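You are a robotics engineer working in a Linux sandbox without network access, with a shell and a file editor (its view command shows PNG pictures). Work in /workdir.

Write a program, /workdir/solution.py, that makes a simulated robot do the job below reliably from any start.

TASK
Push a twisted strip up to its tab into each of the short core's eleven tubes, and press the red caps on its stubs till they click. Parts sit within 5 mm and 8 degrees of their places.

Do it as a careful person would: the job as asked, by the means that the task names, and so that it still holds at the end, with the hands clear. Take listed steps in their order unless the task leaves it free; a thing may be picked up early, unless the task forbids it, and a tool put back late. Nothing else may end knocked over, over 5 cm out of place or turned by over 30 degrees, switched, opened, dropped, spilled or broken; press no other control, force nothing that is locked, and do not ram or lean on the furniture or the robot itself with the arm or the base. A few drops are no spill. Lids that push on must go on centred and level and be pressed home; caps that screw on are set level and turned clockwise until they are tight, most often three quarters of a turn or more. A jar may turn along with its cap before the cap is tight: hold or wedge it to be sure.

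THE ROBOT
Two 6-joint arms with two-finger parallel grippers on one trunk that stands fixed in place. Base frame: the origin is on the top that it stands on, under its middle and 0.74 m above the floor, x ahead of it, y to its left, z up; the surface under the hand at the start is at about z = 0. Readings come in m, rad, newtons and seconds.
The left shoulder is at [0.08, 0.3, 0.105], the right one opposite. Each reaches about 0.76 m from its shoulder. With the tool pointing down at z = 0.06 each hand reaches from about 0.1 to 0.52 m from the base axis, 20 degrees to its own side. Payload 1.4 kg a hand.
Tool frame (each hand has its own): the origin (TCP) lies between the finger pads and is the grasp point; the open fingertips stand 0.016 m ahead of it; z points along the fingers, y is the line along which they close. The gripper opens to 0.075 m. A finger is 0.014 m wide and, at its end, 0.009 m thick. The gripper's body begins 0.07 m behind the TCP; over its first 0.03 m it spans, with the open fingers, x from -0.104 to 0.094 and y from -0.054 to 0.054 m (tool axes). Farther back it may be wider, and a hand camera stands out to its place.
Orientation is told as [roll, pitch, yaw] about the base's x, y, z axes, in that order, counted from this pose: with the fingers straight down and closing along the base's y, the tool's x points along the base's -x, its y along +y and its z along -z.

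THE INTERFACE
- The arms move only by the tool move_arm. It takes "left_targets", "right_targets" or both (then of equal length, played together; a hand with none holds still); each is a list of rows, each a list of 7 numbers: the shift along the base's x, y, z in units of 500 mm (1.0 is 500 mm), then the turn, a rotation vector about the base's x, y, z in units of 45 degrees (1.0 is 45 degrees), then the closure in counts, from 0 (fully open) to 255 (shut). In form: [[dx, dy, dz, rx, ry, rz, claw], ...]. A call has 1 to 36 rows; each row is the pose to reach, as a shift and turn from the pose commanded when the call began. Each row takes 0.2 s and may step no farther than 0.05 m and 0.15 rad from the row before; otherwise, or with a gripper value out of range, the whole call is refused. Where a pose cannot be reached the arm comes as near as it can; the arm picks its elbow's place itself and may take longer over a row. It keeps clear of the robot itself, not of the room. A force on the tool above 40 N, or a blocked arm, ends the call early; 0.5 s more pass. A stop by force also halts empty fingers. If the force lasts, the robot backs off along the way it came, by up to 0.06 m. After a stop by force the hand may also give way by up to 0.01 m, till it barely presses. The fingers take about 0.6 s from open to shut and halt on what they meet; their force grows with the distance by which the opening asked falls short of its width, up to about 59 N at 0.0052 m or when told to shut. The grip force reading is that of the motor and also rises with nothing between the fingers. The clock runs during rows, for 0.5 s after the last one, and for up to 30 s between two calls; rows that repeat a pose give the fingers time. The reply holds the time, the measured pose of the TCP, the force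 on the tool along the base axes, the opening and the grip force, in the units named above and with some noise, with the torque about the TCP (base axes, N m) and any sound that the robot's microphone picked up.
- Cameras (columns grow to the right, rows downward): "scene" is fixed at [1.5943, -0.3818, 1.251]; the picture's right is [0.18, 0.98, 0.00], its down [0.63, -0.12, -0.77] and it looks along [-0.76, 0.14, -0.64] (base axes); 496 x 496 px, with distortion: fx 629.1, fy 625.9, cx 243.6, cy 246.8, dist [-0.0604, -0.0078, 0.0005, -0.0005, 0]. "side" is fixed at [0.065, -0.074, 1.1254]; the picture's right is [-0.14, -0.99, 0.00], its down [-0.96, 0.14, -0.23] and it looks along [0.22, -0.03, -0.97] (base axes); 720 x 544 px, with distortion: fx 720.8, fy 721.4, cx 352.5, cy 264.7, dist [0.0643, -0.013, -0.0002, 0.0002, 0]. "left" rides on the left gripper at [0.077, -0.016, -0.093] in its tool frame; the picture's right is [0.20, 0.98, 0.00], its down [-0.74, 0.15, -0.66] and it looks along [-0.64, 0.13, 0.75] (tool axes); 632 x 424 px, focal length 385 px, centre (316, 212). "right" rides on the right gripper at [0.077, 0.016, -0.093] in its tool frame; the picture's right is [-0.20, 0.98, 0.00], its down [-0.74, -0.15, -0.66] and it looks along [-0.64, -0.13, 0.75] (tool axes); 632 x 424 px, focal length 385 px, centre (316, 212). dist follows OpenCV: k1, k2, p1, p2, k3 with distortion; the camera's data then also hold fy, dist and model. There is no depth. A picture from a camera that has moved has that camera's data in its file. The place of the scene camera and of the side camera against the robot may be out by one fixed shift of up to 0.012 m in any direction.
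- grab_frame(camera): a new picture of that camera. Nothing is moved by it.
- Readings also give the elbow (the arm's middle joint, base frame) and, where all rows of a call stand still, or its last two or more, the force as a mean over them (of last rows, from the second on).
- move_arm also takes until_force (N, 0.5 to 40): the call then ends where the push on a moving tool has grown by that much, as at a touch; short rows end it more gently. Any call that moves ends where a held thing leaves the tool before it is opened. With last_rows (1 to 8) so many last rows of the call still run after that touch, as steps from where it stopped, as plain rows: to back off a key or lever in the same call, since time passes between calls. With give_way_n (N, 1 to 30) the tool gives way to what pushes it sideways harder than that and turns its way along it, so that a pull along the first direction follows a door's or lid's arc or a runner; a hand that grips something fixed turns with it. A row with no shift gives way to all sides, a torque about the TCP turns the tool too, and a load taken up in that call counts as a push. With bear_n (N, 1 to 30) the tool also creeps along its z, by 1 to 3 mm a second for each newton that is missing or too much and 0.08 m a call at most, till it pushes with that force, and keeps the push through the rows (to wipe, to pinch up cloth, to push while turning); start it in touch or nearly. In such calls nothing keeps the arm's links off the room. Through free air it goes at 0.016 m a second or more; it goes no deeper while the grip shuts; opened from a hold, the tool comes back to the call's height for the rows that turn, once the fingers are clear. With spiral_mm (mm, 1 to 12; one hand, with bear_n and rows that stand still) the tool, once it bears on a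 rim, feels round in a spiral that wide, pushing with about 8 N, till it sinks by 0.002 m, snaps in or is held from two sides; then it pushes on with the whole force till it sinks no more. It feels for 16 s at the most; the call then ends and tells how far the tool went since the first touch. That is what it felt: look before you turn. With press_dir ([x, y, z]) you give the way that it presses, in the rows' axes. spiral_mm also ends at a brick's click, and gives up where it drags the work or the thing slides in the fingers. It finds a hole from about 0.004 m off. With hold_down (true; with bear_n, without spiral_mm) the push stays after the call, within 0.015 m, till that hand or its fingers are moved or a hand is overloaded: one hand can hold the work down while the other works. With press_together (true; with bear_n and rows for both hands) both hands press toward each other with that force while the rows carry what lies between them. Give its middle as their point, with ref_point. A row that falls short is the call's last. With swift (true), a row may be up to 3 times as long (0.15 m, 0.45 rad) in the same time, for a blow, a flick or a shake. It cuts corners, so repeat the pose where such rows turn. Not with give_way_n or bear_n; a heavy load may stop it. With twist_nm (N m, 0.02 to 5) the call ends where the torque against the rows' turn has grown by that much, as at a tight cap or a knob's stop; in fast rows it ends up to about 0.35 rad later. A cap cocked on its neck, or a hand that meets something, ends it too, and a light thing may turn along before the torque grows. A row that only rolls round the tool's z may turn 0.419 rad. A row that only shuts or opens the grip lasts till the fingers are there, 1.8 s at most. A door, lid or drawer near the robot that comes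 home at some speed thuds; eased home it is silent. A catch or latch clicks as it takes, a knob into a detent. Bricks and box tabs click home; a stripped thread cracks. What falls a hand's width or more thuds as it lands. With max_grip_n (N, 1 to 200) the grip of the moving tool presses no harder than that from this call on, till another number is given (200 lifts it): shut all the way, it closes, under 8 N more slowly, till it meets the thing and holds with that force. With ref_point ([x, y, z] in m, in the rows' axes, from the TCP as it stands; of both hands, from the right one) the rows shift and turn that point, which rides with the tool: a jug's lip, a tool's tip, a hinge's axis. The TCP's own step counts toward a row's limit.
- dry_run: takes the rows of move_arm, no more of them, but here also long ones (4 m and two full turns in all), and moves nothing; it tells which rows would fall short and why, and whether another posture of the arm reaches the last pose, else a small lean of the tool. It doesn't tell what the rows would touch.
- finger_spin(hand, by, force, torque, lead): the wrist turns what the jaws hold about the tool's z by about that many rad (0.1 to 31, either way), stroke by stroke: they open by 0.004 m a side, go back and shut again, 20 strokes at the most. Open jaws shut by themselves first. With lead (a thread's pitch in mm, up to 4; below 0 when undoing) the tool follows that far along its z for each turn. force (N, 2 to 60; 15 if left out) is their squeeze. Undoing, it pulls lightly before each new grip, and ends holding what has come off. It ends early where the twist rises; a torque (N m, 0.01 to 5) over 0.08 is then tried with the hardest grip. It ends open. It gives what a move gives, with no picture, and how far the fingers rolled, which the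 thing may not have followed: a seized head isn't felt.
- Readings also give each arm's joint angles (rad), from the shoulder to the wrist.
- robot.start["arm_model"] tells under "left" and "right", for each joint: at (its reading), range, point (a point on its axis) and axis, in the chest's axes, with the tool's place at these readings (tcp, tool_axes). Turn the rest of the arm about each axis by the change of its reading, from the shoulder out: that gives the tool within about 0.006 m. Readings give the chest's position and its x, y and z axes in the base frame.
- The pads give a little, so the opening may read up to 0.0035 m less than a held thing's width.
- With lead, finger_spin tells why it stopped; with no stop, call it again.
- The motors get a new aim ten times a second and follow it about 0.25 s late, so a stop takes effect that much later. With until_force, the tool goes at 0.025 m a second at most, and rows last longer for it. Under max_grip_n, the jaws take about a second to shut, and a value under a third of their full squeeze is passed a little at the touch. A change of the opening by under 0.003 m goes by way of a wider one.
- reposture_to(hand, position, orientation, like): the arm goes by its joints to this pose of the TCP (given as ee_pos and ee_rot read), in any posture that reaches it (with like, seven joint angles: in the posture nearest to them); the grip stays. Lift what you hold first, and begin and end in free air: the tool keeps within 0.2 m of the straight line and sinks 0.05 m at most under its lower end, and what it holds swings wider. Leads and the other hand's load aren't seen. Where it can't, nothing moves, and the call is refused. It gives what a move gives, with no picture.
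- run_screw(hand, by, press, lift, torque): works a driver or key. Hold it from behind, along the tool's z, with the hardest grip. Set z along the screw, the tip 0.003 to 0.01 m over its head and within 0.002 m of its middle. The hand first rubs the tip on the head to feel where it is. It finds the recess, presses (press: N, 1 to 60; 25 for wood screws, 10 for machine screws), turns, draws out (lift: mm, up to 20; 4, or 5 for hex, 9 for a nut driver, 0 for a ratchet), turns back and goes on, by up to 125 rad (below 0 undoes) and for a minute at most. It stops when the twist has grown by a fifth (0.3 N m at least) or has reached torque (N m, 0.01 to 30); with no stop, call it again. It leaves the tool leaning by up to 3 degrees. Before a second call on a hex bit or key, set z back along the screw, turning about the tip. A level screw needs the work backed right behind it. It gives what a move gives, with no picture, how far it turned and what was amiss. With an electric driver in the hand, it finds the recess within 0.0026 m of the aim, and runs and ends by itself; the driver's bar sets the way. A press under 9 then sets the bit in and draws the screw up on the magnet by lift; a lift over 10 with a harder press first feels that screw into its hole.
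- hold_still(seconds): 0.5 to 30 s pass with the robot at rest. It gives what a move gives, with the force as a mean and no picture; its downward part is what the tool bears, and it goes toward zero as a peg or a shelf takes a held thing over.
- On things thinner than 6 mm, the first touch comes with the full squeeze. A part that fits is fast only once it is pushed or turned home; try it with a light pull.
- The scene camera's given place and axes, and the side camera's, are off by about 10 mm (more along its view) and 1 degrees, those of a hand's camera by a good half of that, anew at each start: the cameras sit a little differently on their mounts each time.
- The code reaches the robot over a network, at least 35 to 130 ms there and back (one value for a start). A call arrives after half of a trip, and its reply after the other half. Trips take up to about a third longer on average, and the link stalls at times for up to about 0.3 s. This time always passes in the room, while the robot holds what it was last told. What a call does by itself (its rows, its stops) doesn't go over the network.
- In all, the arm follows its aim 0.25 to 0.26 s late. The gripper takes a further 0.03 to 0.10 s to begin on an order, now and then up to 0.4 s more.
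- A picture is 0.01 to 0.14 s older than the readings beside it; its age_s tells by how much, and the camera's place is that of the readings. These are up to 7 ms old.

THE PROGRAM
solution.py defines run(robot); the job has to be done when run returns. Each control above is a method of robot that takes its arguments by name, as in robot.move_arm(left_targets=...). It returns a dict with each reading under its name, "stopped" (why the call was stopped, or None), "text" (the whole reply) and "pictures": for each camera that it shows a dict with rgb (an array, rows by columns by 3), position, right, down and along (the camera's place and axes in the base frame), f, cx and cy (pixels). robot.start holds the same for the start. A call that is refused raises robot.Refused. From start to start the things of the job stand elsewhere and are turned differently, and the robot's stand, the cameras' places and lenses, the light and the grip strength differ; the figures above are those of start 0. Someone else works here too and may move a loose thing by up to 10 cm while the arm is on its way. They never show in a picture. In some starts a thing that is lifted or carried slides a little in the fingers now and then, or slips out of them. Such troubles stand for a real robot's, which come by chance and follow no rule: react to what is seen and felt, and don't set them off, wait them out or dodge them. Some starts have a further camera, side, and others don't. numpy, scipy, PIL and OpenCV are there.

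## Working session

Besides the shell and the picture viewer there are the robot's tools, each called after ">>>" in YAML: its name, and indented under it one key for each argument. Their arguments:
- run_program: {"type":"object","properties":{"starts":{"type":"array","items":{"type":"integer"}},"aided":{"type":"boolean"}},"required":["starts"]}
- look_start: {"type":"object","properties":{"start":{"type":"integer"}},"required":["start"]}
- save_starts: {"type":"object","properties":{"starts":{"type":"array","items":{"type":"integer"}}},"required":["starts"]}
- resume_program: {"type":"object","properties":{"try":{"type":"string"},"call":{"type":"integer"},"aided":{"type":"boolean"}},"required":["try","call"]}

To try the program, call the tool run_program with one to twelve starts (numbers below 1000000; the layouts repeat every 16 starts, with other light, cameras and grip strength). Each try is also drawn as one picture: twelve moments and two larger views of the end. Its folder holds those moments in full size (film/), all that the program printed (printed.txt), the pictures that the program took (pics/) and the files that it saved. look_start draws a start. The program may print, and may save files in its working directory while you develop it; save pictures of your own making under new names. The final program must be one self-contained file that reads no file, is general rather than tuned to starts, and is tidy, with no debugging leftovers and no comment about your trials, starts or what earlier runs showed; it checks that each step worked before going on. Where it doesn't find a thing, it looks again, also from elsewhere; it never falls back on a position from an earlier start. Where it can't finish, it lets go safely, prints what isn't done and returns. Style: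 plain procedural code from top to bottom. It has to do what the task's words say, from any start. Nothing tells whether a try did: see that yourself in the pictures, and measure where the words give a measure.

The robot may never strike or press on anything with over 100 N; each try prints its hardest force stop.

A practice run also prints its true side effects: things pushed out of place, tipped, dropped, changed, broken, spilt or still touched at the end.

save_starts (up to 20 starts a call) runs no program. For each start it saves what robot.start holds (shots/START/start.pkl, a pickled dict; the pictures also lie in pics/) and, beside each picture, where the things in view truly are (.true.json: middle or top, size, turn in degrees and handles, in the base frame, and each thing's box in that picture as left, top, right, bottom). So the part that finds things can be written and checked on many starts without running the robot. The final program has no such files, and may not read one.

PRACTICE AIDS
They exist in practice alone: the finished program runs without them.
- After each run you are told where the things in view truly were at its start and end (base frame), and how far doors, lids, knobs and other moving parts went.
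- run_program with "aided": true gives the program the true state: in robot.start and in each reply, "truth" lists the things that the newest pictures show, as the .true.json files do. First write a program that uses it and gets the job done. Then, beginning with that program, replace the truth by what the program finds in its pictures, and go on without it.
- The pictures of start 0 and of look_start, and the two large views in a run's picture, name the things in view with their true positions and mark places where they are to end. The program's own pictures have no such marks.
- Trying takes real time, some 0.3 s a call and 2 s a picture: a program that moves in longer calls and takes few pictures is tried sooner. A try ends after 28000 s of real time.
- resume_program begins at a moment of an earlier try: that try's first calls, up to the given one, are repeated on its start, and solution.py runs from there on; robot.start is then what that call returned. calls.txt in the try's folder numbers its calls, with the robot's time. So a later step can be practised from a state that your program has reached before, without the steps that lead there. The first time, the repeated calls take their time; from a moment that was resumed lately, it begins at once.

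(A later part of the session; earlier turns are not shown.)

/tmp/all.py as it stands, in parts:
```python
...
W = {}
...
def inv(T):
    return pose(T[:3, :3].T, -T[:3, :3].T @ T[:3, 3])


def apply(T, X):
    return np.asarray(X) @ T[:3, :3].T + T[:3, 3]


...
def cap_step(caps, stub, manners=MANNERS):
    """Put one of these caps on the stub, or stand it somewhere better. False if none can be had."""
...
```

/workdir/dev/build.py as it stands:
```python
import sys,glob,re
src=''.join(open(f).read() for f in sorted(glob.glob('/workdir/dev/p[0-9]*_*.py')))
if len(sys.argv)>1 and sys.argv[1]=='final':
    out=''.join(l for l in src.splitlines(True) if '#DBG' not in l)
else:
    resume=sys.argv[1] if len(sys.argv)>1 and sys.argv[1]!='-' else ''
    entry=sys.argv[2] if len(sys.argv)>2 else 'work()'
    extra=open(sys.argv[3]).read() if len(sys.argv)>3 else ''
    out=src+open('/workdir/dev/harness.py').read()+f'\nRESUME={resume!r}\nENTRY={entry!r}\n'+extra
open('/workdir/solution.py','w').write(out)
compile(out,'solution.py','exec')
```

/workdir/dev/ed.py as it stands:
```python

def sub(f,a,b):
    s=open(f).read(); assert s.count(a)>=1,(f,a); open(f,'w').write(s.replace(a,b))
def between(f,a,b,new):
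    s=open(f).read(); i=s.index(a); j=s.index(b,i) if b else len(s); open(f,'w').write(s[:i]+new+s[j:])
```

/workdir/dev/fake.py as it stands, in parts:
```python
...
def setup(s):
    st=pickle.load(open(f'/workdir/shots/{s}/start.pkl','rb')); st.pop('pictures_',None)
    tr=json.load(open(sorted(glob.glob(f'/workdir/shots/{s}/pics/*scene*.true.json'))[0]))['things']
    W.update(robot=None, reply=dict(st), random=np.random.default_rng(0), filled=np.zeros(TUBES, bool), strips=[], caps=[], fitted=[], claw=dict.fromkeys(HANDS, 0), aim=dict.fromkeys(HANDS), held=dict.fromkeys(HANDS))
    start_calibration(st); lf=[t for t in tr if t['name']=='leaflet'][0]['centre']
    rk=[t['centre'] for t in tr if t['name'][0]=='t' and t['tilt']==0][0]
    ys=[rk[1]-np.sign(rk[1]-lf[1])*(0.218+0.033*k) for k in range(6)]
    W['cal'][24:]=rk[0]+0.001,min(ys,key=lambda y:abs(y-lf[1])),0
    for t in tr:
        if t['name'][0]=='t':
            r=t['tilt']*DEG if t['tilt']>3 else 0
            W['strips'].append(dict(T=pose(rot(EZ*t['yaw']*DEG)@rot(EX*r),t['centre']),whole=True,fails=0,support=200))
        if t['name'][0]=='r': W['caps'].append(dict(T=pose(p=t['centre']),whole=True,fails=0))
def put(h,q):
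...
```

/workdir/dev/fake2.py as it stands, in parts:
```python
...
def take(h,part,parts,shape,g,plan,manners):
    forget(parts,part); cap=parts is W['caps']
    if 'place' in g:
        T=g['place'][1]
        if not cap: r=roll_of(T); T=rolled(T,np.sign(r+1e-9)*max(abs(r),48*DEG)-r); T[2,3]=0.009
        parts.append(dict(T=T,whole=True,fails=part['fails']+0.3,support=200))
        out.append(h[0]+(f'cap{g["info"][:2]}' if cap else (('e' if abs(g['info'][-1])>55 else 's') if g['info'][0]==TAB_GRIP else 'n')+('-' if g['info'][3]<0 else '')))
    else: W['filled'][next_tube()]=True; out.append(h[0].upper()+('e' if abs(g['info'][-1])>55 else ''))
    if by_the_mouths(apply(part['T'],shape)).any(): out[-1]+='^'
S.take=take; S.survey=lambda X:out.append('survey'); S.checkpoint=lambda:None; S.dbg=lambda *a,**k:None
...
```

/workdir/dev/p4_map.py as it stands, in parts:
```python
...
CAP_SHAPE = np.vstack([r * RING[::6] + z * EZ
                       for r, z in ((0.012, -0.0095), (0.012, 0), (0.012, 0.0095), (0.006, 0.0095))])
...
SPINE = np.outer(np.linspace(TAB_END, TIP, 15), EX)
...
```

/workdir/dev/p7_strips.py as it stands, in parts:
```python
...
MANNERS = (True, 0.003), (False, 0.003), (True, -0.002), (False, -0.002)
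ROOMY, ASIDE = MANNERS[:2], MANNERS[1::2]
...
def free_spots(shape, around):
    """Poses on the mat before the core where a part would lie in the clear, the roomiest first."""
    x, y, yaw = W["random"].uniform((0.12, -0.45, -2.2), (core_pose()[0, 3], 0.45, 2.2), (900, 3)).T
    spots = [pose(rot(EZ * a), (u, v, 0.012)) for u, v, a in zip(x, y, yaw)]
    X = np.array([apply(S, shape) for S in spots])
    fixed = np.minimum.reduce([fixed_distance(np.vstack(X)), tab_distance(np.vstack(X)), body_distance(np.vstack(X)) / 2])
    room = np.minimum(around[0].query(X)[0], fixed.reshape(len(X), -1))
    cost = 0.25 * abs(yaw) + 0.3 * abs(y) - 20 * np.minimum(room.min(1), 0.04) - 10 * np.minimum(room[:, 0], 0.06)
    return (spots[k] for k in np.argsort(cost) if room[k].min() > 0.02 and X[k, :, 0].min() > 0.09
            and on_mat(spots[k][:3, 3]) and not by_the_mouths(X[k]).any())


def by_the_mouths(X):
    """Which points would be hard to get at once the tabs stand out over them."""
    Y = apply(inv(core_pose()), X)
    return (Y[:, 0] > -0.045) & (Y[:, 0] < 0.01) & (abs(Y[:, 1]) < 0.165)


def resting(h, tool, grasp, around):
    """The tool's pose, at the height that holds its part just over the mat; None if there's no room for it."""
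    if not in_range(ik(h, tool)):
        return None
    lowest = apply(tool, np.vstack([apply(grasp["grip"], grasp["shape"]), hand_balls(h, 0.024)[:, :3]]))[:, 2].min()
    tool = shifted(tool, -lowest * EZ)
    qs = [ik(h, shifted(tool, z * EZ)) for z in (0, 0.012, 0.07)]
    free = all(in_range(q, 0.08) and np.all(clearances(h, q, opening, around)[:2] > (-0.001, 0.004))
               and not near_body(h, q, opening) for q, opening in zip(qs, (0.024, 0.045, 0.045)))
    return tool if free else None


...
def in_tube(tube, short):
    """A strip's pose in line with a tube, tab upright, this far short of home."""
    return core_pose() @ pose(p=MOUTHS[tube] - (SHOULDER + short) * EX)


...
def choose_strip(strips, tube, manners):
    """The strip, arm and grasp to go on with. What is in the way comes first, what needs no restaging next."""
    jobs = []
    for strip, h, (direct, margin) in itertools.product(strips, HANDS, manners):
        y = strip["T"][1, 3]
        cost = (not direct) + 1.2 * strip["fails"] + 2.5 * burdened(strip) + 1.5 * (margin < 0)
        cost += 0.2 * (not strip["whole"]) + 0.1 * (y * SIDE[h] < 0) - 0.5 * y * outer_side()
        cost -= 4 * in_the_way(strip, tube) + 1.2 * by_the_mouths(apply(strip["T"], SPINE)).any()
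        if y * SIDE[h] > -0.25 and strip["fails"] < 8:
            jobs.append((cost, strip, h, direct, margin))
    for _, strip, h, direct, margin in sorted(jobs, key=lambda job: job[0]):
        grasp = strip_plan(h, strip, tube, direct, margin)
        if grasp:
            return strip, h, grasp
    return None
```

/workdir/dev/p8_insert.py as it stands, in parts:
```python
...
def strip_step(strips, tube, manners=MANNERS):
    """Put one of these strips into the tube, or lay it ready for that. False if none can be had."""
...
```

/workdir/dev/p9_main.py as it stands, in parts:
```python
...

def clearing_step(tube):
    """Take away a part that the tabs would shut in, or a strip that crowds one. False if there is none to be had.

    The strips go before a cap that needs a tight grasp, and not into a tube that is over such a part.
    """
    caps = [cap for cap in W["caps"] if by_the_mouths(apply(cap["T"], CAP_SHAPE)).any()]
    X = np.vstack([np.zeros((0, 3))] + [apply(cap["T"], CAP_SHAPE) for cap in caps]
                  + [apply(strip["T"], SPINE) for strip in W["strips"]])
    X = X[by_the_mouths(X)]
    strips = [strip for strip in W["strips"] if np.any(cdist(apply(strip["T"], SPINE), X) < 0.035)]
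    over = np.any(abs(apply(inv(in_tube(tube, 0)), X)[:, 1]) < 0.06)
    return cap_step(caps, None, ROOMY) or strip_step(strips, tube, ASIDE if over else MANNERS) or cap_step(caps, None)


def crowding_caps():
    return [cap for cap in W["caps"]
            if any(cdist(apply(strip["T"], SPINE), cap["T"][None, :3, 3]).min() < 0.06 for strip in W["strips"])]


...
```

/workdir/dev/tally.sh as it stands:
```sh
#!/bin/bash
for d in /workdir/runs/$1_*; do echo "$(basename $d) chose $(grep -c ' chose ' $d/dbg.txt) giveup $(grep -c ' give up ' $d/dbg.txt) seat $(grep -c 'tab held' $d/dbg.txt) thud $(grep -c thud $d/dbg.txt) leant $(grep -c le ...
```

```bash
cd /workdir/dev; sed -i "s/W\['caps'\].append(dict(T=pose(p=t\['centre'\]),whole=True,fails=0))/W['caps'].append(dict(T=pose(p=t['centre']),whole=True,fails=0,support=1))/" fake.py; sed -i "s/out\[-1\]+='^'/out[-1]+='^'+str(apply(inv(core_pose()),apply(part['T'],SPINE[[0,-1]] if not cap else shape[:1]))[:,:2].round(2).tolist())/" fake2.py
(timeout 550 python fake2.py 3 5 7 9 11 13 15 > /tmp/f1.txt 2>&1 &); timeout 550 python fake2.py 2 4 6 8 10 12 14 > /tmp/f2.txt 2>&1; sleep 25; cat /tmp/f1.txt /tmp/f2.txt
```

```text
3 [ 0.36  -0.056] rn^[[-0.04, -0.18], [-0.04, -0.04]] R^[[-0.17, 0.08], [-0.04, 0.04]] ln-^[[-0.01, 0.08], [-0.15, 0.1]] rcap(-20, 150)^[[-0.01, -0.03]] R R R L Le L Re R rs- L le- Re | 16 s 14 []
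5 [0.31  0.094] ln^[[-0.01, 0.03], [-0.02, -0.11]] lcap(-20, -150)^[[-0.01, 0.09]] L L L L Le ln L R R ln ln Re re- Re ln Le | 58 s 52 []
7 [ 0.36  -0.156] rs^[[-0.18, -0.1], [-0.04, -0.1]] rs-^[[-0.04, 0.03], [-0.17, -0.03]] rn^[[-0.01, 0.09], [-0.01, 0.23]] R R R R R R R rn R L Le ls- R | 30 s 22 []
9 [0.36  0.144] ls^[[-0.14, 0.2], [-0.04, 0.1]] ls^[[-0.08, 0.04], [0.0, -0.07]] L Le L L L L L R R R rn R | 36 s 83 []
11 [ 0.36  -0.057] R^[[-0.07, 0.15], [0.07, 0.15]] R R R R^[[-0.07, -0.12], [-0.05, 0.02]] L L L rn- L rs- L ln Le | 23 s 54 []
13 [ 0.36  -0.189] rcap(40, 0)^[[-0.02, 0.05]] rs-^[[-0.02, -0.08], [-0.16, -0.13]] rn^[[0.0, -0.16], [-0.01, -0.3]] R R R R R R rs- R ln Re ls ls R L le- Re | 48 s 60 []
15 [0.36  0.044] rn-^[[-0.01, -0.11], [-0.13, -0.17]] L L Le L Le L R Le ln- R rs- L rn R | 15 s 21 []
2 [ 0.36  -0.056] re-^[[-0.04, 0.04], [-0.15, -0.04]] Re R R Re L L L L Re rn-^[[-0.04, -0.19], [-0.07, -0.05]] R le- Re | 9 s 11 []
4 [ 0.36  -0.006] lcap(40, 0)^[[-0.02, 0.13]] L^[[-0.15, 0.06], [-0.01, 0.03]] rn-^[[-0.01, -0.02], [-0.1, -0.13]] L L L L L R R R rn-^[[0.0, -0.17], [-0.14, -0.17]] R rs- R | 12 s 6 []
6 [ 0.36  -0.156] R^[[-0.04, 0.11], [-0.03, 0.25]] rs-^[[-0.04, -0.07], [-0.13, -0.18]] rn-^[[-0.0, 0.05], [-0.14, 0.05]] Re R R R R^[[-0.1, -0.03], [-0.05, -0.17]] R ls R L ls- R le- Re | 18 s 16 []
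8 [ 0.31  -0.106] rn^[[-0.14, -0.16], [-0.02, -0.08]] rn-^[[-0.02, 0.1], [-0.08, -0.02]] R R R R ln^[[-0.02, 0.27], [-0.04, 0.14]] R R L L rs- L ln- R ln- R | 63 s 44 []
10 [ 0.31  -0.106] rn^[[-0.04, -0.02], [-0.18, 0.01]] R^[[-0.13, -0.18], [-0.02, -0.08]] R^[[-0.03, 0.01], [-0.06, 0.14]] R R ln- rn R ls- R L rn R rs- L le- Re ln- R | 78 s 30 []
12 [0.36  0.077] L^[[-0.04, -0.06], [-0.12, -0.18]] ls- L ln- L ln Le ln L R R R R ln- Re rs- R | 35 s 55 []
14 [ 0.36  -0.006] L^[[-0.11, -0.12], [-0.0, -0.03]] L L L L R R L R ln rn R ln Re | 41 s 32 []
```

```bash
cd /workdir/dev; cat > /tmp/e1.py <<'E'
from ed import *
sub('p9_main.py','''    strips = [strip for strip in W["strips"] if np.any(cdist(apply(strip["T"], SPINE), X) < 0.035)]
''','''    strips = [strip for strip in W["strips"] if crowds(strip, X)]
''')
sub('p9_main.py','''def clearing_step(tube):''','''def crowds(strip, X):
    """Whether a strip lies at these points or, unless it was laid there, where a hand would lean back from them."""
    flattened = (0.25, 1, 1)
    return np.any(cdist(apply(strip["T"], SPINE) * flattened, X * flattened) < (0.001 if strip["fails"] else 0.055))


def clearing_step(tube):''')
sub('p7_strips.py','1.2 * by_the_mouths','2 * by_the_mouths')
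E
PYTHONPATH=.:$PYTHONPATH python /tmp/e1.py; python build.py; (timeout 550 python fake2.py 3 5 7  > /tmp/f1.txt 2>&1 &); timeout 550 python fake2.py 4 8 13 > /tmp/f2.txt 2>&1; sleep 5; cat /tmp/f1.txt /tmp/f2.txt
```

```text
3 [ 0.36  -0.056] rn^[[-0.04, -0.18], [-0.04, -0.04]] R^[[-0.17, 0.08], [-0.04, 0.04]] ln-^[[-0.01, 0.08], [-0.15, 0.1]] R rcap(40, 0)^[[-0.01, -0.03]] R R L Le L Re R rs- L le- Re | 19 s 19 []
5 [0.31  0.094] ln^[[-0.01, 0.03], [-0.02, -0.11]] ln L L L L Le Le R R ln L ln Re re- Re | 79 s 42 []
7 [ 0.36  -0.156] rs^[[-0.18, -0.1], [-0.04, -0.1]] rs-^[[-0.04, 0.03], [-0.17, -0.03]] rn^[[-0.01, 0.09], [-0.01, 0.23]] R R R R R R R rn R L Le ls- R | 26 s 22 []
4 [ 0.36  -0.006] lcap(40, 0)^[[-0.02, 0.13]] L^[[-0.15, 0.06], [-0.01, 0.03]] rn-^[[-0.01, -0.02], [-0.1, -0.13]] L L L L L R R R rn-^[[0.0, -0.17], [-0.14, -0.17]] R rs- R | 11 s 6 []
8 [ 0.31  -0.106] rn^[[-0.14, -0.16], [-0.02, -0.08]] rn-^[[-0.02, 0.1], [-0.08, -0.02]] rn R R R R ln^[[-0.02, 0.27], [-0.04, 0.14]] R R L L rs- L ln- R ln- R | 81 s 85 []
13 [ 0.36  -0.189] rcap(40, 0)^[[-0.02, 0.05]] rs-^[[-0.02, -0.08], [-0.16, -0.13]] rn^[[0.0, -0.16], [-0.01, -0.3]] R R R R R R rs- R ln Re ls ls R L le- Re | 41 s 60 []
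```

```bash
cd /workdir/dev; cat > /tmp/e1.py <<'E'
from ed import *
between('p9_main.py','def crowds(strip, X):','def crowding_caps','''def clearing_step(tube):
    """Take away a part that the tabs would shut in, or a strip that crowds one. False if there is none to be had.

    The strips go before a cap that needs a tight grasp, and not into a tube that is over such a part.
    """
    caps = [cap for cap in W["caps"] if by_the_mouths(apply(cap["T"], CAP_SHAPE)).any()]
    X = endangered()
    strips = [strip for strip in W["strips"]
              if crowding(apply(strip["T"], SPINE), X).min() < (0.055 if strip["fails"] < 0.5 else 0.001)]
    over = np.any(abs(apply(inv(in_tube(tube, 0)), X)[:, 1]) < 0.06)
    return cap_step(caps, None, ROOMY) or strip_step(strips, tube, ASIDE if over else MANNERS) or cap_step(caps, None)


''')
sub('p7_strips.py','''def resting(h, tool''','''def endangered():
    """The points of loose parts that lie by the mouths."""
    parts = [(cap, CAP_SHAPE) for cap in W["caps"]] + [(strip, SPINE) for strip in W["strips"]]
    X = np.vstack([np.zeros((0, 3))] + [apply(part["T"], shape) for part, shape in parts])
    return X[by_the_mouths(X)]


def crowding(X, Y):
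    """How far points X are from points Y by the mouths; lengthwise counts little, as a hand there leans back."""
    return np.min(cdist(X * (0.25, 1, 1), Y * (0.25, 1, 1)), 1, initial=1)


def resting(h, tool''')
sub('p7_strips.py','''    return (spots[k] for k''','''    cost += crowding(np.vstack(X), endangered()).reshape(len(X), -1).min(1) < 0.06
    return (spots[k] for k''')
E
PYTHONPATH=.:$PYTHONPATH python /tmp/e1.py; python build.py; (timeout 550 python fake2.py 3 8  > /tmp/f1.txt 2>&1 &); timeout 550 python fake2.py 5 > /tmp/f2.txt 2>&1; sleep 15; cat /tmp/f1.txt /tmp/f2.txt
```

```text
3 [ 0.36  -0.056] rn^[[-0.04, -0.18], [-0.04, -0.04]] R^[[-0.17, 0.08], [-0.04, 0.04]] ln-^[[-0.01, 0.08], [-0.15, 0.1]] R re ls- rcap(40, 0)^[[-0.01, -0.03]] R R L Le L R Re rs- L le- Re | 34 s 19 []
8 [ 0.31  -0.106] rn^[[-0.14, -0.16], [-0.02, -0.08]] rn-^[[-0.02, 0.1], [-0.08, -0.02]] R le-^[[-0.02, 0.27], [-0.04, 0.14]] R R R R Re L L rs- L ln- R ln- R | 41 s 44 []
5 [0.31  0.094] ln^[[-0.01, 0.03], [-0.02, -0.11]] ln le le L lcap(40, 15)^[[-0.01, 0.09]] L L L Le Le^[[-0.07, 0.02], [-0.05, -0.12]] R R ln L ln Le re- Re | 74 s 39 []
```

>>> run_program:
  starts: [145,147,149,151,152,153,154,157,148,159,163,165]
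  aided: true

```text
start 145: the program ran to its end; ended at 1473 s after 817 calls; force stops 0; side effects: none; picture: runs/046_start145/film.png
truly, at the start (base frame, m): tabbed strip middle [0.324, 0.162, 0.029], turned 119.0 degrees; tabbed strip middle [0.276, 0.272, 0.024], turned 25.0 degrees; tabbed strip middle [0.332, 0.363, 0.009], turned 12.0 degrees; tabbed strip middle [0.345, -0.107, 0.009], turned -84.0 degrees; tabbed strip middle [0.238, 0.045, 0.009], turned 20.0 degrees; tabbed strip middle [0.22, -0.066, 0.01], turned 12.0 degrees; tabbed strip middle [0.211, -0.21, 0.01], turned 141.0 degrees; tabbed strip middle [0.359, -0.357, 0.03], turned 0.0 degrees; tabbed strip middle [0.359, -0.39, 0.03], turned 0.0 degrees; tabbed strip middle [0.363, -0.518, 0.011], turned 113.0 degrees; tabbed strip middle [0.205, -0.342, 0.01], turned 42.0 degrees; red dust cap middle [0.448, 0.174, 0.01], turned -25.0 degrees; red dust cap middle [0.234, -0.117, 0.01], turned 1.0 degrees; leaflet middle [0.633, -0.081, 0.133], turned -91.0 degrees
truly, at the end (base frame, m): tabbed strip middle [0.409, -0.021, 0.043], turned 1.0 degrees; tabbed strip middle [0.409, 0.007, 0.043], turned 0.0 degrees; tabbed strip middle [0.409, -0.077, 0.043], turned 0.0 degrees; tabbed strip middle [0.409, 0.035, 0.043], turned 0.0 degrees; tabbed strip middle [0.409, -0.105, 0.043], turned 0.0 degrees; tabbed strip middle [0.409, -0.134, 0.043], turned 0.0 degrees; tabbed strip middle [0.409, -0.245, 0.043], turned 0.0 degrees; tabbed strip middle [0.409, -0.217, 0.043], turned 0.0 degrees; tabbed strip middle [0.407, -0.189, 0.043], turned 0.0 degrees; tabbed strip middle [0.409, -0.049, 0.043], turned 0.0 degrees; tabbed strip middle [0.409, -0.161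, 0.043], turned 0.0 degrees; red dust cap middle [0.415, -0.24, 0.081], turned -39.0 degrees; red dust cap middle [0.415, 0.03, 0.081], turned 2.0 degrees

start 147: the program ran to its end; ended at 1958 s after 985 calls; force stops 0; side effects: none; picture: runs/046_start147/film.png
truly, at the start (base frame, m): tabbed strip middle [0.282, 0.034, 0.009], turned 175.0 degrees; tabbed strip middle [0.257, 0.003, 0.009], turned -18.0 degrees; tabbed strip middle [0.285, 0.257, 0.027], turned -24.0 degrees; tabbed strip middle [0.344, 0.415, 0.009], turned -33.0 degrees; tabbed strip middle [0.191, 0.168, 0.009], turned -149.0 degrees; tabbed strip middle [0.359, 0.162, 0.03], turned 0.0 degrees; tabbed strip middle [0.359, -0.274, 0.03], turned 0.0 degrees; tabbed strip middle [0.207, -0.321, 0.013], turned 146.0 degrees; tabbed strip middle [0.221, -0.136, 0.01], turned -63.0 degrees; tabbed strip middle [0.322, -0.163, 0.009], turned 91.0 degrees; tabbed strip middle [0.325, -0.483, 0.01], turned -9.0 degrees; red dust cap middle [0.339, -0.087, 0.01], turned -2.0 degrees; red dust cap middle [0.293, -0.222, 0.01], turned 101.0 degrees; leaflet middle [0.632, -0.05, 0.133], turned -89.0 degrees
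truly, at the end (base frame, m): tabbed strip middle [0.409, -0.027, 0.043], turned 0.0 degrees; tabbed strip middle [0.407, -0.194, 0.043], turned -1.0 degrees; tabbed strip middle [0.409, 0.085, 0.043], turned 0.0 degrees; tabbed strip middle [0.409, -0.055, 0.043], turned -1.0 degrees; tabbed strip middle [0.409, 0.057, 0.043], turned 0.0 degrees; tabbed strip middle [0.409, -0.082, 0.043], turned 0.0 degrees; tabbed strip middle [0.409, -0.139, 0.043], turned 0.0 degrees; tabbed strip middle [0.409, 0.001, 0.043], turned -1.0 degrees; tabbed strip middle [0.409, -0.167, 0.043], turned 0.0 degrees; tabbed strip middle [0.409, 0.028, 0.043], turned 0.0 degrees; tabbed strip middle [0.409, -0.111, 0.043], turned 0.0 degrees; red dust cap middle [0.356, -0.074, 0.01], turned 3.0 degrees; red dust cap middle [0.108, -0.207, 0.01], turned -85.0 degrees

start 149: the program ran to its end; ended at 1309 s after 791 calls; force stops 0; side effects: none; picture: runs/046_start149/film.png
truly, at the start (base frame, m): tabbed strip middle [0.309, 0.477, 0.03], turned 0.0 degrees; tabbed strip middle [0.182, 0.242, 0.009], turned -100.0 degrees; tabbed strip middle [0.309, 0.411, 0.03], turned 0.0 degrees; tabbed strip middle [0.186, 0.412, 0.009], turned 90.0 degrees; tabbed strip middle [0.228, 0.544, 0.009], turned 6.0 degrees; tabbed strip middle [0.292, 0.054, 0.009], turned -95.0 degrees; tabbed strip middle [0.162, 0.034, 0.009], turned -32.0 degrees; tabbed strip middle [0.173, -0.091, 0.01], turned -160.0 degrees; tabbed strip middle [0.201, -0.136, 0.019], turned -13.0 degrees; tabbed strip middle [0.307, -0.347, 0.01], turned 45.0 degrees; tabbed strip middle [0.309, -0.256, 0.03], turned 0.0 degrees; red dust cap middle [0.167, 0.055, 0.01], turned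 141.0 degrees; red dust cap middle [0.287, 0.182, 0.01], turned -26.0 degrees; leaflet middle [0.579, 0.076, 0.133], turned -91.0 degrees
truly, at the end (base frame, m): tabbed strip middle [0.359, 0.207, 0.043], turned 0.0 degrees; tabbed strip middle [0.359, 0.124, 0.043], turned -1.0 degrees; tabbed strip middle [0.359, 0.179, 0.043], turned 0.0 degrees; tabbed strip middle [0.359, -0.045, 0.043], turned 0.0 degrees; tabbed strip middle [0.359, 0.235, 0.043], turned 0.0 degrees; tabbed strip middle [0.359, 0.151, 0.043], turned 0.0 degrees; tabbed strip middle [0.359, 0.095, 0.043], turned 0.0 degrees; tabbed strip middle [0.359, 0.011, 0.043], turned -1.0 degrees; tabbed strip middle [0.359, -0.017, 0.043], turned 0.0 degrees; tabbed strip middle [0.359, 0.067, 0.043], turned 0.0 degrees; tabbed strip middle [0.359, 0.039, 0.043], turned 0.0 degrees; red dust cap middle [0.365, 0.23, 0.081], turned 172.0 degrees; red dust cap middle [0.365, -0.04, 0.081], turned -19.0 degrees; leaflet middle [0.579, 0.076, 0.133], turned -91.0 degrees

start 151: the program ran to its end; ended at 1294 s after 769 calls; force stops 1, the hardest at 40 N; side effects: none; picture: runs/046_start151/film.png
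truly, at the start (base frame, m): tabbed strip middle [0.194, 0.126, 0.009], turned 91.0 degrees; tabbed strip middle [0.325, 0.272, 0.012], turned -51.0 degrees; tabbed strip middle [0.359, 0.161, 0.03], turned 0.0 degrees; tabbed strip middle [0.347, 0.008, 0.015], turned 89.0 degrees; tabbed strip middle [0.255, -0.155, 0.009], turned -155.0 degrees; tabbed strip middle [0.238, -0.017, 0.009], turned 97.0 degrees; tabbed strip middle [0.191, -0.378, 0.009], turned -3.0 degrees; tabbed strip middle [0.359, -0.407, 0.03], turned 0.0 degrees; tabbed strip middle [0.253, -0.255, 0.01], turned 3.0 degrees; tabbed strip middle [0.359, -0.473, 0.03], turned 0.0 degrees; tabbed strip middle [0.405, -0.565, 0.009], turned 46.0 degrees; red dust cap middle [0.133, -0.098, 0.01], turned 2.0 degrees; red dust cap middle [0.289, -0.303, 0.01], turned 29.0 degrees; leaflet middle [0.635, -0.147, 0.133], turned -90.0 degrees
truly, at the end (base frame, m): tabbed strip middle [0.409, -0.127, 0.043], turned 1.0 degrees; tabbed strip middle [0.409, -0.043, 0.043], turned 0.0 degrees; tabbed strip middle [0.409, -0.071, 0.043], turned 0.0 degrees; tabbed strip middle [0.407, -0.183, 0.043], turned 0.0 degrees; tabbed strip middle [0.409, -0.015, 0.043], turned 1.0 degrees; tabbed strip middle [0.409, -0.296, 0.043], turned 0.0 degrees; tabbed strip middle [0.409, -0.099, 0.043], turned 0.0 degrees; tabbed strip middle [0.409, -0.212, 0.043], turned 0.0 degrees; tabbed strip middle [0.409, -0.155, 0.043], turned 1.0 degrees; tabbed strip middle [0.409, -0.24, 0.043], turned 0.0 degrees; tabbed strip middle [0.409, -0.267, 0.043], turned 1.0 degrees; red dust cap middle [0.415, -0.29, 0.081], turned 30.0 degrees; leaflet middle [0.635, -0.147, 0.133], turned -90.0 degrees

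start 152: the program ran to its end; ended at 1533 s after 905 calls; force stops 0; side effects: none; picture: runs/046_start152/film.png
truly, at the start (base frame, m): tabbed strip middle [0.279, 0.099, 0.015], turned -100.0 degrees; tabbed strip middle [0.309, 0.244, 0.03], turned 0.0 degrees; tabbed strip middle [0.309, 0.211, 0.03], turned 0.0 degrees; tabbed strip middle [0.127, 0.029, 0.009], turned 95.0 degrees; tabbed strip middle [0.259, -0.065, 0.009], turned -117.0 degrees; tabbed strip middle [0.304, 0.323, 0.009], turned 169.0 degrees; tabbed strip middle [0.198, -0.434, 0.01], turned -90.0 degrees; tabbed strip middle [0.226, -0.226, 0.01], turned 32.0 degrees; tabbed strip middle [0.309, -0.39, 0.03], turned 0.0 degrees; tabbed strip middle [0.309, -0.423, 0.03], turned 0.0 degrees; tabbed strip middle [0.344, -0.528, 0.01], turned -178.0 degrees; red dust cap middle [0.171, 0.199, 0.01], turned -179.0 degrees; red dust cap middle [0.24, -0.053, 0.01], turned -10.0 degrees; leaflet middle [0.576, -0.121, 0.133], turned -92.0 degrees
truly, at the end (base frame, m): tabbed strip middle [0.359, 0.036, 0.043], turned 0.0 degrees; tabbed strip middle [0.359, 0.007, 0.043], turned 1.0 degrees; tabbed strip middle [0.359, -0.021, 0.043], turned 0.0 degrees; tabbed strip middle [0.359, -0.19, 0.043], turned 0.0 degrees; tabbed strip middle [0.359, -0.106, 0.043], turned 0.0 degrees; tabbed strip middle [0.358, -0.077, 0.043], turned 0.0 degrees; tabbed strip middle [0.359, -0.218, 0.043], turned 0.0 degrees; tabbed strip middle [0.359, -0.245, 0.043], turned 0.0 degrees; tabbed strip middle [0.359, -0.134, 0.043], turned 0.0 degrees; tabbed strip middle [0.359, -0.162, 0.043], turned 0.0 degrees; tabbed strip middle [0.359, -0.049, 0.043], turned 0.0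 degrees; red dust cap middle [0.365, 0.03, 0.081], turned 150.0 degrees; red dust cap middle [0.365, -0.24, 0.081], turned -44.0 degrees; leaflet middle [0.576, -0.121, 0.133], turned -92.0 degrees

start 153: the program ran to its end; ended at 1316 s after 922 calls; force stops 0; side effects: none; picture: runs/046_start153/film.png
truly, at the start (base frame, m): tabbed strip middle [0.272, 0.293, 0.009], turned -48.0 degrees; tabbed strip middle [0.326, 0.54, 0.022], turned 22.0 degrees; tabbed strip middle [0.359, 0.461, 0.03], turned 0.0 degrees; tabbed strip middle [0.323, 0.129, 0.009], turned -55.0 degrees; tabbed strip middle [0.359, 0.395, 0.03], turned 0.0 degrees; tabbed strip middle [0.359, 0.362, 0.03], turned 0.0 degrees; tabbed strip middle [0.359, -0.074, 0.03], turned 0.0 degrees; tabbed strip middle [0.196, -0.028, 0.009], turned 174.0 degrees; tabbed strip middle [0.359, -0.14, 0.03], turned 0.0 degrees; tabbed strip middle [0.385, -0.264, 0.009], turned 12.0 degrees; tabbed strip middle [0.235, -0.263, 0.009], turned -79.0 degrees; red dust cap middle [0.174, 0.019, 0.01], turned -68.0 degrees; red dust cap middle [0.193, 0.104, 0.01], turned -6.0 degrees; leaflet middle [0.628, 0.129, 0.133], turned -91.0 degrees
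truly, at the end (base frame, m): tabbed strip middle [0.409, 0.117, 0.043], turned 0.0 degrees; tabbed strip middle [0.409, 0.257, 0.043], turned 0.0 degrees; tabbed strip middle [0.409, 0.229, 0.043], turned 0.0 degrees; tabbed strip middle [0.409, 0.285, 0.043], turned 0.0 degrees; tabbed strip middle [0.409, 0.201, 0.043], turned 0.0 degrees; tabbed strip middle [0.409, 0.173, 0.043], turned 0.0 degrees; tabbed strip middle [0.409, 0.145, 0.043], turned 0.0 degrees; tabbed strip middle [0.408, 0.006, 0.043], turned -1.0 degrees; tabbed strip middle [0.408, 0.033, 0.043], turned 0.0 degrees; tabbed strip middle [0.409, 0.089, 0.043], turned -1.0 degrees; tabbed strip middle [0.408, 0.061, 0.043], turned 0.0 degrees; red dust cap middle [0.415, 0.01, 0.081], turned -9.0 degrees; red dust cap middle [0.415, 0.28, 0.081], turned 24.0 degrees; leaflet middle [0.628, 0.129, 0.133], turned -91.0 degrees

start 154: the program ran to its end; ended at 2084 s after 1070 calls; force stops 0; side effects: sc cap2 on the floor; picture: runs/046_start154/film.png
truly, at the start (base frame, m): tabbed strip middle [0.206, 0.36, 0.009], turned -103.0 degrees; tabbed strip middle [0.353, 0.342, 0.009], turned -1.0 degrees; tabbed strip middle [0.162, 0.148, 0.009], turned 86.0 degrees; tabbed strip middle [0.365, 0.214, 0.026], turned 178.0 degrees; tabbed strip middle [0.309, 0.145, 0.03], turned 0.0 degrees; tabbed strip middle [0.309, 0.112, 0.03], turned 0.0 degrees; tabbed strip middle [0.145, -0.037, 0.009], turned 152.0 degrees; tabbed strip middle [0.204, -0.111, 0.009], turned 167.0 degrees; tabbed strip middle [0.267, -0.031, 0.01], turned 104.0 degrees; tabbed strip middle [0.236, -0.237, 0.01], turned 44.0 degrees; tabbed strip middle [0.303, -0.541, 0.01], turned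 -163.0 degrees; red dust cap middle [0.158, -0.08, 0.01], turned 65.0 degrees; red dust cap middle [0.251, -0.158, 0.01], turned 162.0 degrees; leaflet middle [0.586, -0.112, 0.133], turned -90.0 degrees
truly, at the end (base frame, m): tabbed strip middle [0.359, 0.007, 0.043], turned -1.0 degrees; tabbed strip middle [0.359, -0.021, 0.043], turned -1.0 degrees; tabbed strip middle [0.359, -0.188, 0.043], turned 0.0 degrees; tabbed strip middle [0.359, -0.105, 0.043], turned 0.0 degrees; tabbed strip middle [0.359, -0.049, 0.043], turned 0.0 degrees; tabbed strip middle [0.359, -0.078, 0.043], turned 0.0 degrees; tabbed strip middle [0.359, -0.216, 0.043], turned -1.0 degrees; tabbed strip middle [0.356, -0.16, 0.043], turned 0.0 degrees; tabbed strip middle [0.359, 0.035, 0.043], turned 0.0 degrees; tabbed strip middle [0.359, -0.244, 0.043], turned 0.0 degrees; tabbed strip middle [0.359, -0.133, 0.043], turned 0.0 degrees; red dust cap middle [0.365, 0.03, 0.081], turned 31.0 degrees; leaflet middle [0.586, -0.112, 0.133], turned -90.0 degrees

start 157: the program ran to its end; ended at 2142 s after 1115 calls; force stops 2, the hardest at 46 N; side effects: none; picture: runs/046_start157/film.png
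truly, at the start (base frame, m): tabbed strip middle [0.355, 0.282, 0.009], turned -1.0 degrees; tabbed strip middle [0.368, 0.306, 0.009], turned 173.0 degrees; tabbed strip middle [0.359, 0.161, 0.03], turned 0.0 degrees; tabbed strip middle [0.194, 0.002, 0.009], turned -6.0 degrees; tabbed strip middle [0.359, 0.095, 0.03], turned 0.0 degrees; tabbed strip middle [0.359, 0.062, 0.03], turned 0.0 degrees; tabbed strip middle [0.242, -0.391, 0.009], turned -90.0 degrees; tabbed strip middle [0.228, -0.137, 0.009], turned 130.0 degrees; tabbed strip middle [0.268, -0.292, 0.009], turned -161.0 degrees; tabbed strip middle [0.359, -0.415, 0.018], turned -94.0 degrees; tabbed strip middle [0.393, -0.585, 0.01], turned -164.0 degrees; red dust cap middle [0.179, 0.03, 0.01], turned 28.0 degrees; red dust cap middle [0.332, -0.141, 0.01], turned -130.0 degrees; leaflet middle [0.627, -0.177, 0.133], turned -92.0 degrees
truly, at the end (base frame, m): tabbed strip middle [0.409, -0.015, 0.043], turned 0.0 degrees; tabbed strip middle [0.409, -0.071, 0.043], turned 0.0 degrees; tabbed strip middle [0.408, -0.127, 0.043], turned 1.0 degrees; tabbed strip middle [0.407, -0.099, 0.043], turned 0.0 degrees; tabbed strip middle [0.409, -0.239, 0.043], turned 0.0 degrees; tabbed strip middle [0.409, -0.267, 0.043], turned 0.0 degrees; tabbed strip middle [0.409, -0.183, 0.043], turned 0.0 degrees; tabbed strip middle [0.409, -0.295, 0.043], turned 0.0 degrees; tabbed strip middle [0.409, -0.211, 0.043], turned 0.0 degrees; tabbed strip middle [0.408, -0.043, 0.043], turned 0.0 degrees; tabbed strip middle [0.409, -0.155, 0.043], turned 0.0 degrees; red dust cap middle [0.415, -0.02, 0.081], turned 55.0 degrees; red dust cap middle [0.415, -0.29, 0.081], turned -112.0 degrees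; leaflet middle [0.627, -0.177, 0.133], turned -92.0 degrees

start 148: the program ran to its end; ended at 1231 s after 737 calls; force stops 0; side effects: none; picture: runs/046_start148/film.png
truly, at the start (base frame, m): tabbed strip middle [0.359, 0.377, 0.03], turned 0.0 degrees; tabbed strip middle [0.359, 0.344, 0.03], turned 0.0 degrees; tabbed strip middle [0.326, 0.483, 0.009], turned 49.0 degrees; tabbed strip middle [0.216, 0.361, 0.009], turned 91.0 degrees; tabbed strip middle [0.281, 0.038, 0.009], turned -15.0 degrees; tabbed strip middle [0.191, 0.169, 0.009], turned 61.0 degrees; tabbed strip middle [0.291, -0.174, 0.01], turned -178.0 degrees; tabbed strip middle [0.359, -0.257, 0.03], turned 0.0 degrees; tabbed strip middle [0.303, -0.083, 0.01], turned -129.0 degrees; tabbed strip middle [0.347, -0.412, 0.01], turned 6.0 degrees; tabbed strip middle [0.359, -0.356, 0.03], turned 0.0 degrees; red dust cap middle [0.33, 0.121, 0.01], turned -37.0 degrees; red dust cap middle [0.2, -0.138, 0.01], turned 11.0 degrees; leaflet middle [0.639, -0.005, 0.133], turned -90.0 degrees
truly, at the end (base frame, m): tabbed strip middle [0.409, 0.107, 0.043], turned 0.0 degrees; tabbed strip middle [0.409, 0.023, 0.043], turned 0.0 degrees; tabbed strip middle [0.409, 0.08, 0.043], turned 0.0 degrees; tabbed strip middle [0.409, 0.051, 0.043], turned 0.0 degrees; tabbed strip middle [0.409, 0.135, 0.043], turned 0.0 degrees; tabbed strip middle [0.409, -0.005, 0.043], turned 0.0 degrees; tabbed strip middle [0.409, -0.116, 0.043], turned 0.0 degrees; tabbed strip middle [0.408, -0.033, 0.043], turned 0.0 degrees; tabbed strip middle [0.409, -0.144, 0.043], turned 0.0 degrees; tabbed strip middle [0.409, -0.088, 0.043], turned 0.0 degrees; tabbed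 strip middle [0.409, -0.06, 0.043], turned 0.0 degrees; red dust cap middle [0.415, -0.14, 0.081], turned -71.0 degrees; red dust cap middle [0.415, 0.13, 0.082], turned 31.0 degrees

start 159: the program ran to its end; ended at 1518 s after 880 calls; force stops 2, the hardest at 41 N; side effects: none; picture: runs/046_start159/film.png
truly, at the start (base frame, m): tabbed strip middle [0.327, 0.544, 0.009], turned 29.0 degrees; tabbed strip middle [0.294, 0.228, 0.009], turned -4.0 degrees; tabbed strip middle [0.359, 0.361, 0.03], turned 0.0 degrees; tabbed strip middle [0.226, 0.156, 0.009], turned -17.0 degrees; tabbed strip middle [0.359, 0.295, 0.03], turned 0.0 degrees; tabbed strip middle [0.216, 0.334, 0.009], turned -71.0 degrees; tabbed strip middle [0.201, 0.045, 0.009], turned 170.0 degrees; tabbed strip middle [0.275, -0.176, 0.023], turned 168.0 degrees; tabbed strip middle [0.363, -0.411, 0.01], turned -84.0 degrees; tabbed strip middle [0.226, -0.275, 0.009], turned -112.0 degrees; tabbed strip middle [0.289, -0.098, 0.009], turned -154.0 degrees; red dust cap middle [0.301, 0.182, 0.01], turned 83.0 degrees; red dust cap middle [0.27, 0.004, 0.01], turned 121.0 degrees; leaflet middle [0.639, 0.045, 0.133], turned -90.0 degrees
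truly, at the end (base frame, m): tabbed strip middle [0.409, 0.185, 0.043], turned 0.0 degrees; tabbed strip middle [0.409, -0.011, 0.043], turned 0.0 degrees; tabbed strip middle [0.408, 0.157, 0.043], turned 0.0 degrees; tabbed strip middle [0.408, 0.101, 0.043], turned 0.0 degrees; tabbed strip middle [0.409, 0.129, 0.043], turned 0.0 degrees; tabbed strip middle [0.406, 0.045, 0.043], turned 0.0 degrees; tabbed strip middle [0.408, 0.018, 0.043], turned 0.0 degrees; tabbed strip middle [0.408, -0.039, 0.043], turned 0.0 degrees; tabbed strip middle [0.409, 0.074, 0.043], turned 0.0 degrees; tabbed strip middle [0.407, -0.067, 0.043], turned 0.0 degrees; tabbed strip middle [0.409, -0.095, 0.043], turned 0.0 degrees; red dust cap middle [0.415, -0.09, 0.081], turned 65.0 degrees; red dust cap middle [0.415, 0.18, 0.081], turned 138.0 degrees

start 163: the program ran to its end; ended at 1504 s after 920 calls; force stops 0; side effects: none; picture: runs/046_start163/film.png
truly, at the start (base frame, m): tabbed strip middle [0.282, 0.034, 0.009], turned 175.0 degrees; tabbed strip middle [0.257, 0.003, 0.009], turned -18.0 degrees; tabbed strip middle [0.285, 0.257, 0.027], turned -24.0 degrees; tabbed strip middle [0.344, 0.415, 0.009], turned -33.0 degrees; tabbed strip middle [0.191, 0.168, 0.009], turned -149.0 degrees; tabbed strip middle [0.359, 0.162, 0.03], turned 0.0 degrees; tabbed strip middle [0.359, -0.274, 0.03], turned 0.0 degrees; tabbed strip middle [0.207, -0.321, 0.013], turned 146.0 degrees; tabbed strip middle [0.221, -0.136, 0.01], turned -63.0 degrees; tabbed strip middle [0.322, -0.163, 0.009], turned 91.0 degrees; tabbed strip middle [0.325, -0.483, 0.01], turned -9.0 degrees; red dust cap middle [0.339, -0.087, 0.01], turned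 -2.0 degrees; red dust cap middle [0.293, -0.222, 0.01], turned 101.0 degrees; leaflet middle [0.632, -0.05, 0.133], turned -89.0 degrees
truly, at the end (base frame, m): tabbed strip middle [0.408, -0.112, 0.043], turned 0.0 degrees; tabbed strip middle [0.409, -0.027, 0.043], turned 0.0 degrees; tabbed strip middle [0.409, 0.085, 0.043], turned 0.0 degrees; tabbed strip middle [0.409, -0.055, 0.043], turned 0.0 degrees; tabbed strip middle [0.409, 0.056, 0.043], turned 0.0 degrees; tabbed strip middle [0.409, -0.083, 0.043], turned 0.0 degrees; tabbed strip middle [0.409, -0.168, 0.043], turned 0.0 degrees; tabbed strip middle [0.409, 0.001, 0.043], turned 0.0 degrees; tabbed strip middle [0.408, -0.139, 0.043], turned 0.0 degrees; tabbed strip middle [0.409, 0.028, 0.043], turned 0.0 degrees; tabbed strip middle [0.409, -0.195, 0.043], turned 0.0 degrees; red dust cap middle [0.415, -0.19, 0.081], turned 2.0 degrees; red dust cap middle [0.415, 0.08, 0.081], turned 175.0 degrees

start 165: the program ran to its end; ended at 1525 s after 890 calls; force stops 0; side effects: none; picture: runs/046_start165/film.png
truly, at the start (base frame, m): tabbed strip middle [0.309, 0.477, 0.03], turned 0.0 degrees; tabbed strip middle [0.182, 0.242, 0.009], turned -100.0 degrees; tabbed strip middle [0.309, 0.411, 0.03], turned 0.0 degrees; tabbed strip middle [0.186, 0.412, 0.009], turned 90.0 degrees; tabbed strip middle [0.228, 0.544, 0.009], turned 6.0 degrees; tabbed strip middle [0.292, 0.054, 0.009], turned -95.0 degrees; tabbed strip middle [0.162, 0.034, 0.009], turned -32.0 degrees; tabbed strip middle [0.173, -0.091, 0.01], turned -160.0 degrees; tabbed strip middle [0.201, -0.136, 0.019], turned -13.0 degrees; tabbed strip middle [0.307, -0.347, 0.01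], turned 45.0 degrees; tabbed strip middle [0.309, -0.256, 0.03], turned 0.0 degrees; red dust cap middle [0.167, 0.055, 0.01], turned 141.0 degrees; red dust cap middle [0.287, 0.182, 0.01], turned -26.0 degrees; leaflet middle [0.579, 0.076, 0.133], turned -91.0 degrees
truly, at the end (base frame, m): tabbed strip middle [0.359, 0.207, 0.043], turned 0.0 degrees; tabbed strip middle [0.359, -0.017, 0.043], turned 0.0 degrees; tabbed strip middle [0.359, 0.124, 0.043], turned -1.0 degrees; tabbed strip middle [0.359, -0.045, 0.043], turned -1.0 degrees; tabbed strip middle [0.359, 0.236, 0.043], turned 0.0 degrees; tabbed strip middle [0.359, 0.152, 0.043], turned 0.0 degrees; tabbed strip middle [0.359, 0.095, 0.043], turned 0.0 degrees; tabbed strip middle [0.359, 0.18, 0.043], turned 0.0 degrees; tabbed strip middle [0.359, 0.011, 0.043], turned -1.0 degrees; tabbed strip middle [0.359, 0.04, 0.043], turned 0.0 degrees; tabbed strip middle [0.359, 0.067, 0.043], turned 0.0 degrees; red dust cap middle [0.365, 0.23, 0.081], turned 171.0 degrees; red dust cap middle [0.365, -0.04, 0.081], turned 1.0 degrees; leaflet middle [0.579, 0.076, 0.133], turned -91.0 degrees
```

```bash
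cd /workdir/dev; ./tally.sh 046
```

```text
046_start145 chose 19 giveup 0 seat 21 thud 0 leant 0 
046_start147 chose 23 giveup 0 seat 20 thud 0 leant 0 Not done: the left stub has no cap. Not done: the right stub has no cap. 
046_start148 chose 17 giveup 0 seat 19 thud 0 leant 0 
046_start149 chose 22 giveup 0 seat 17 thud 0 leant 0 
046_start151 chose 21 giveup 0 seat 16 thud 0 leant 0 
046_start152 chose 25 giveup 1 seat 13 thud 0 leant 0 
046_start153 chose 17 giveup 0 seat 23 thud 0 leant 0 
046_start154 chose 21 giveup 0 seat 32 thud 1 leant 0 Not done: the right stub has no cap. 
046_start157 chose 32 giveup 3 seat 18 thud 0 leant 0 
046_start159 chose 22 giveup 1 seat 19 thud 0 leant 0 
046_start163 chose 25 giveup 0 seat 18 thud 0 leant 0 
046_start165 chose 20 giveup 0 seat 24 thud 0 leant 0 
```

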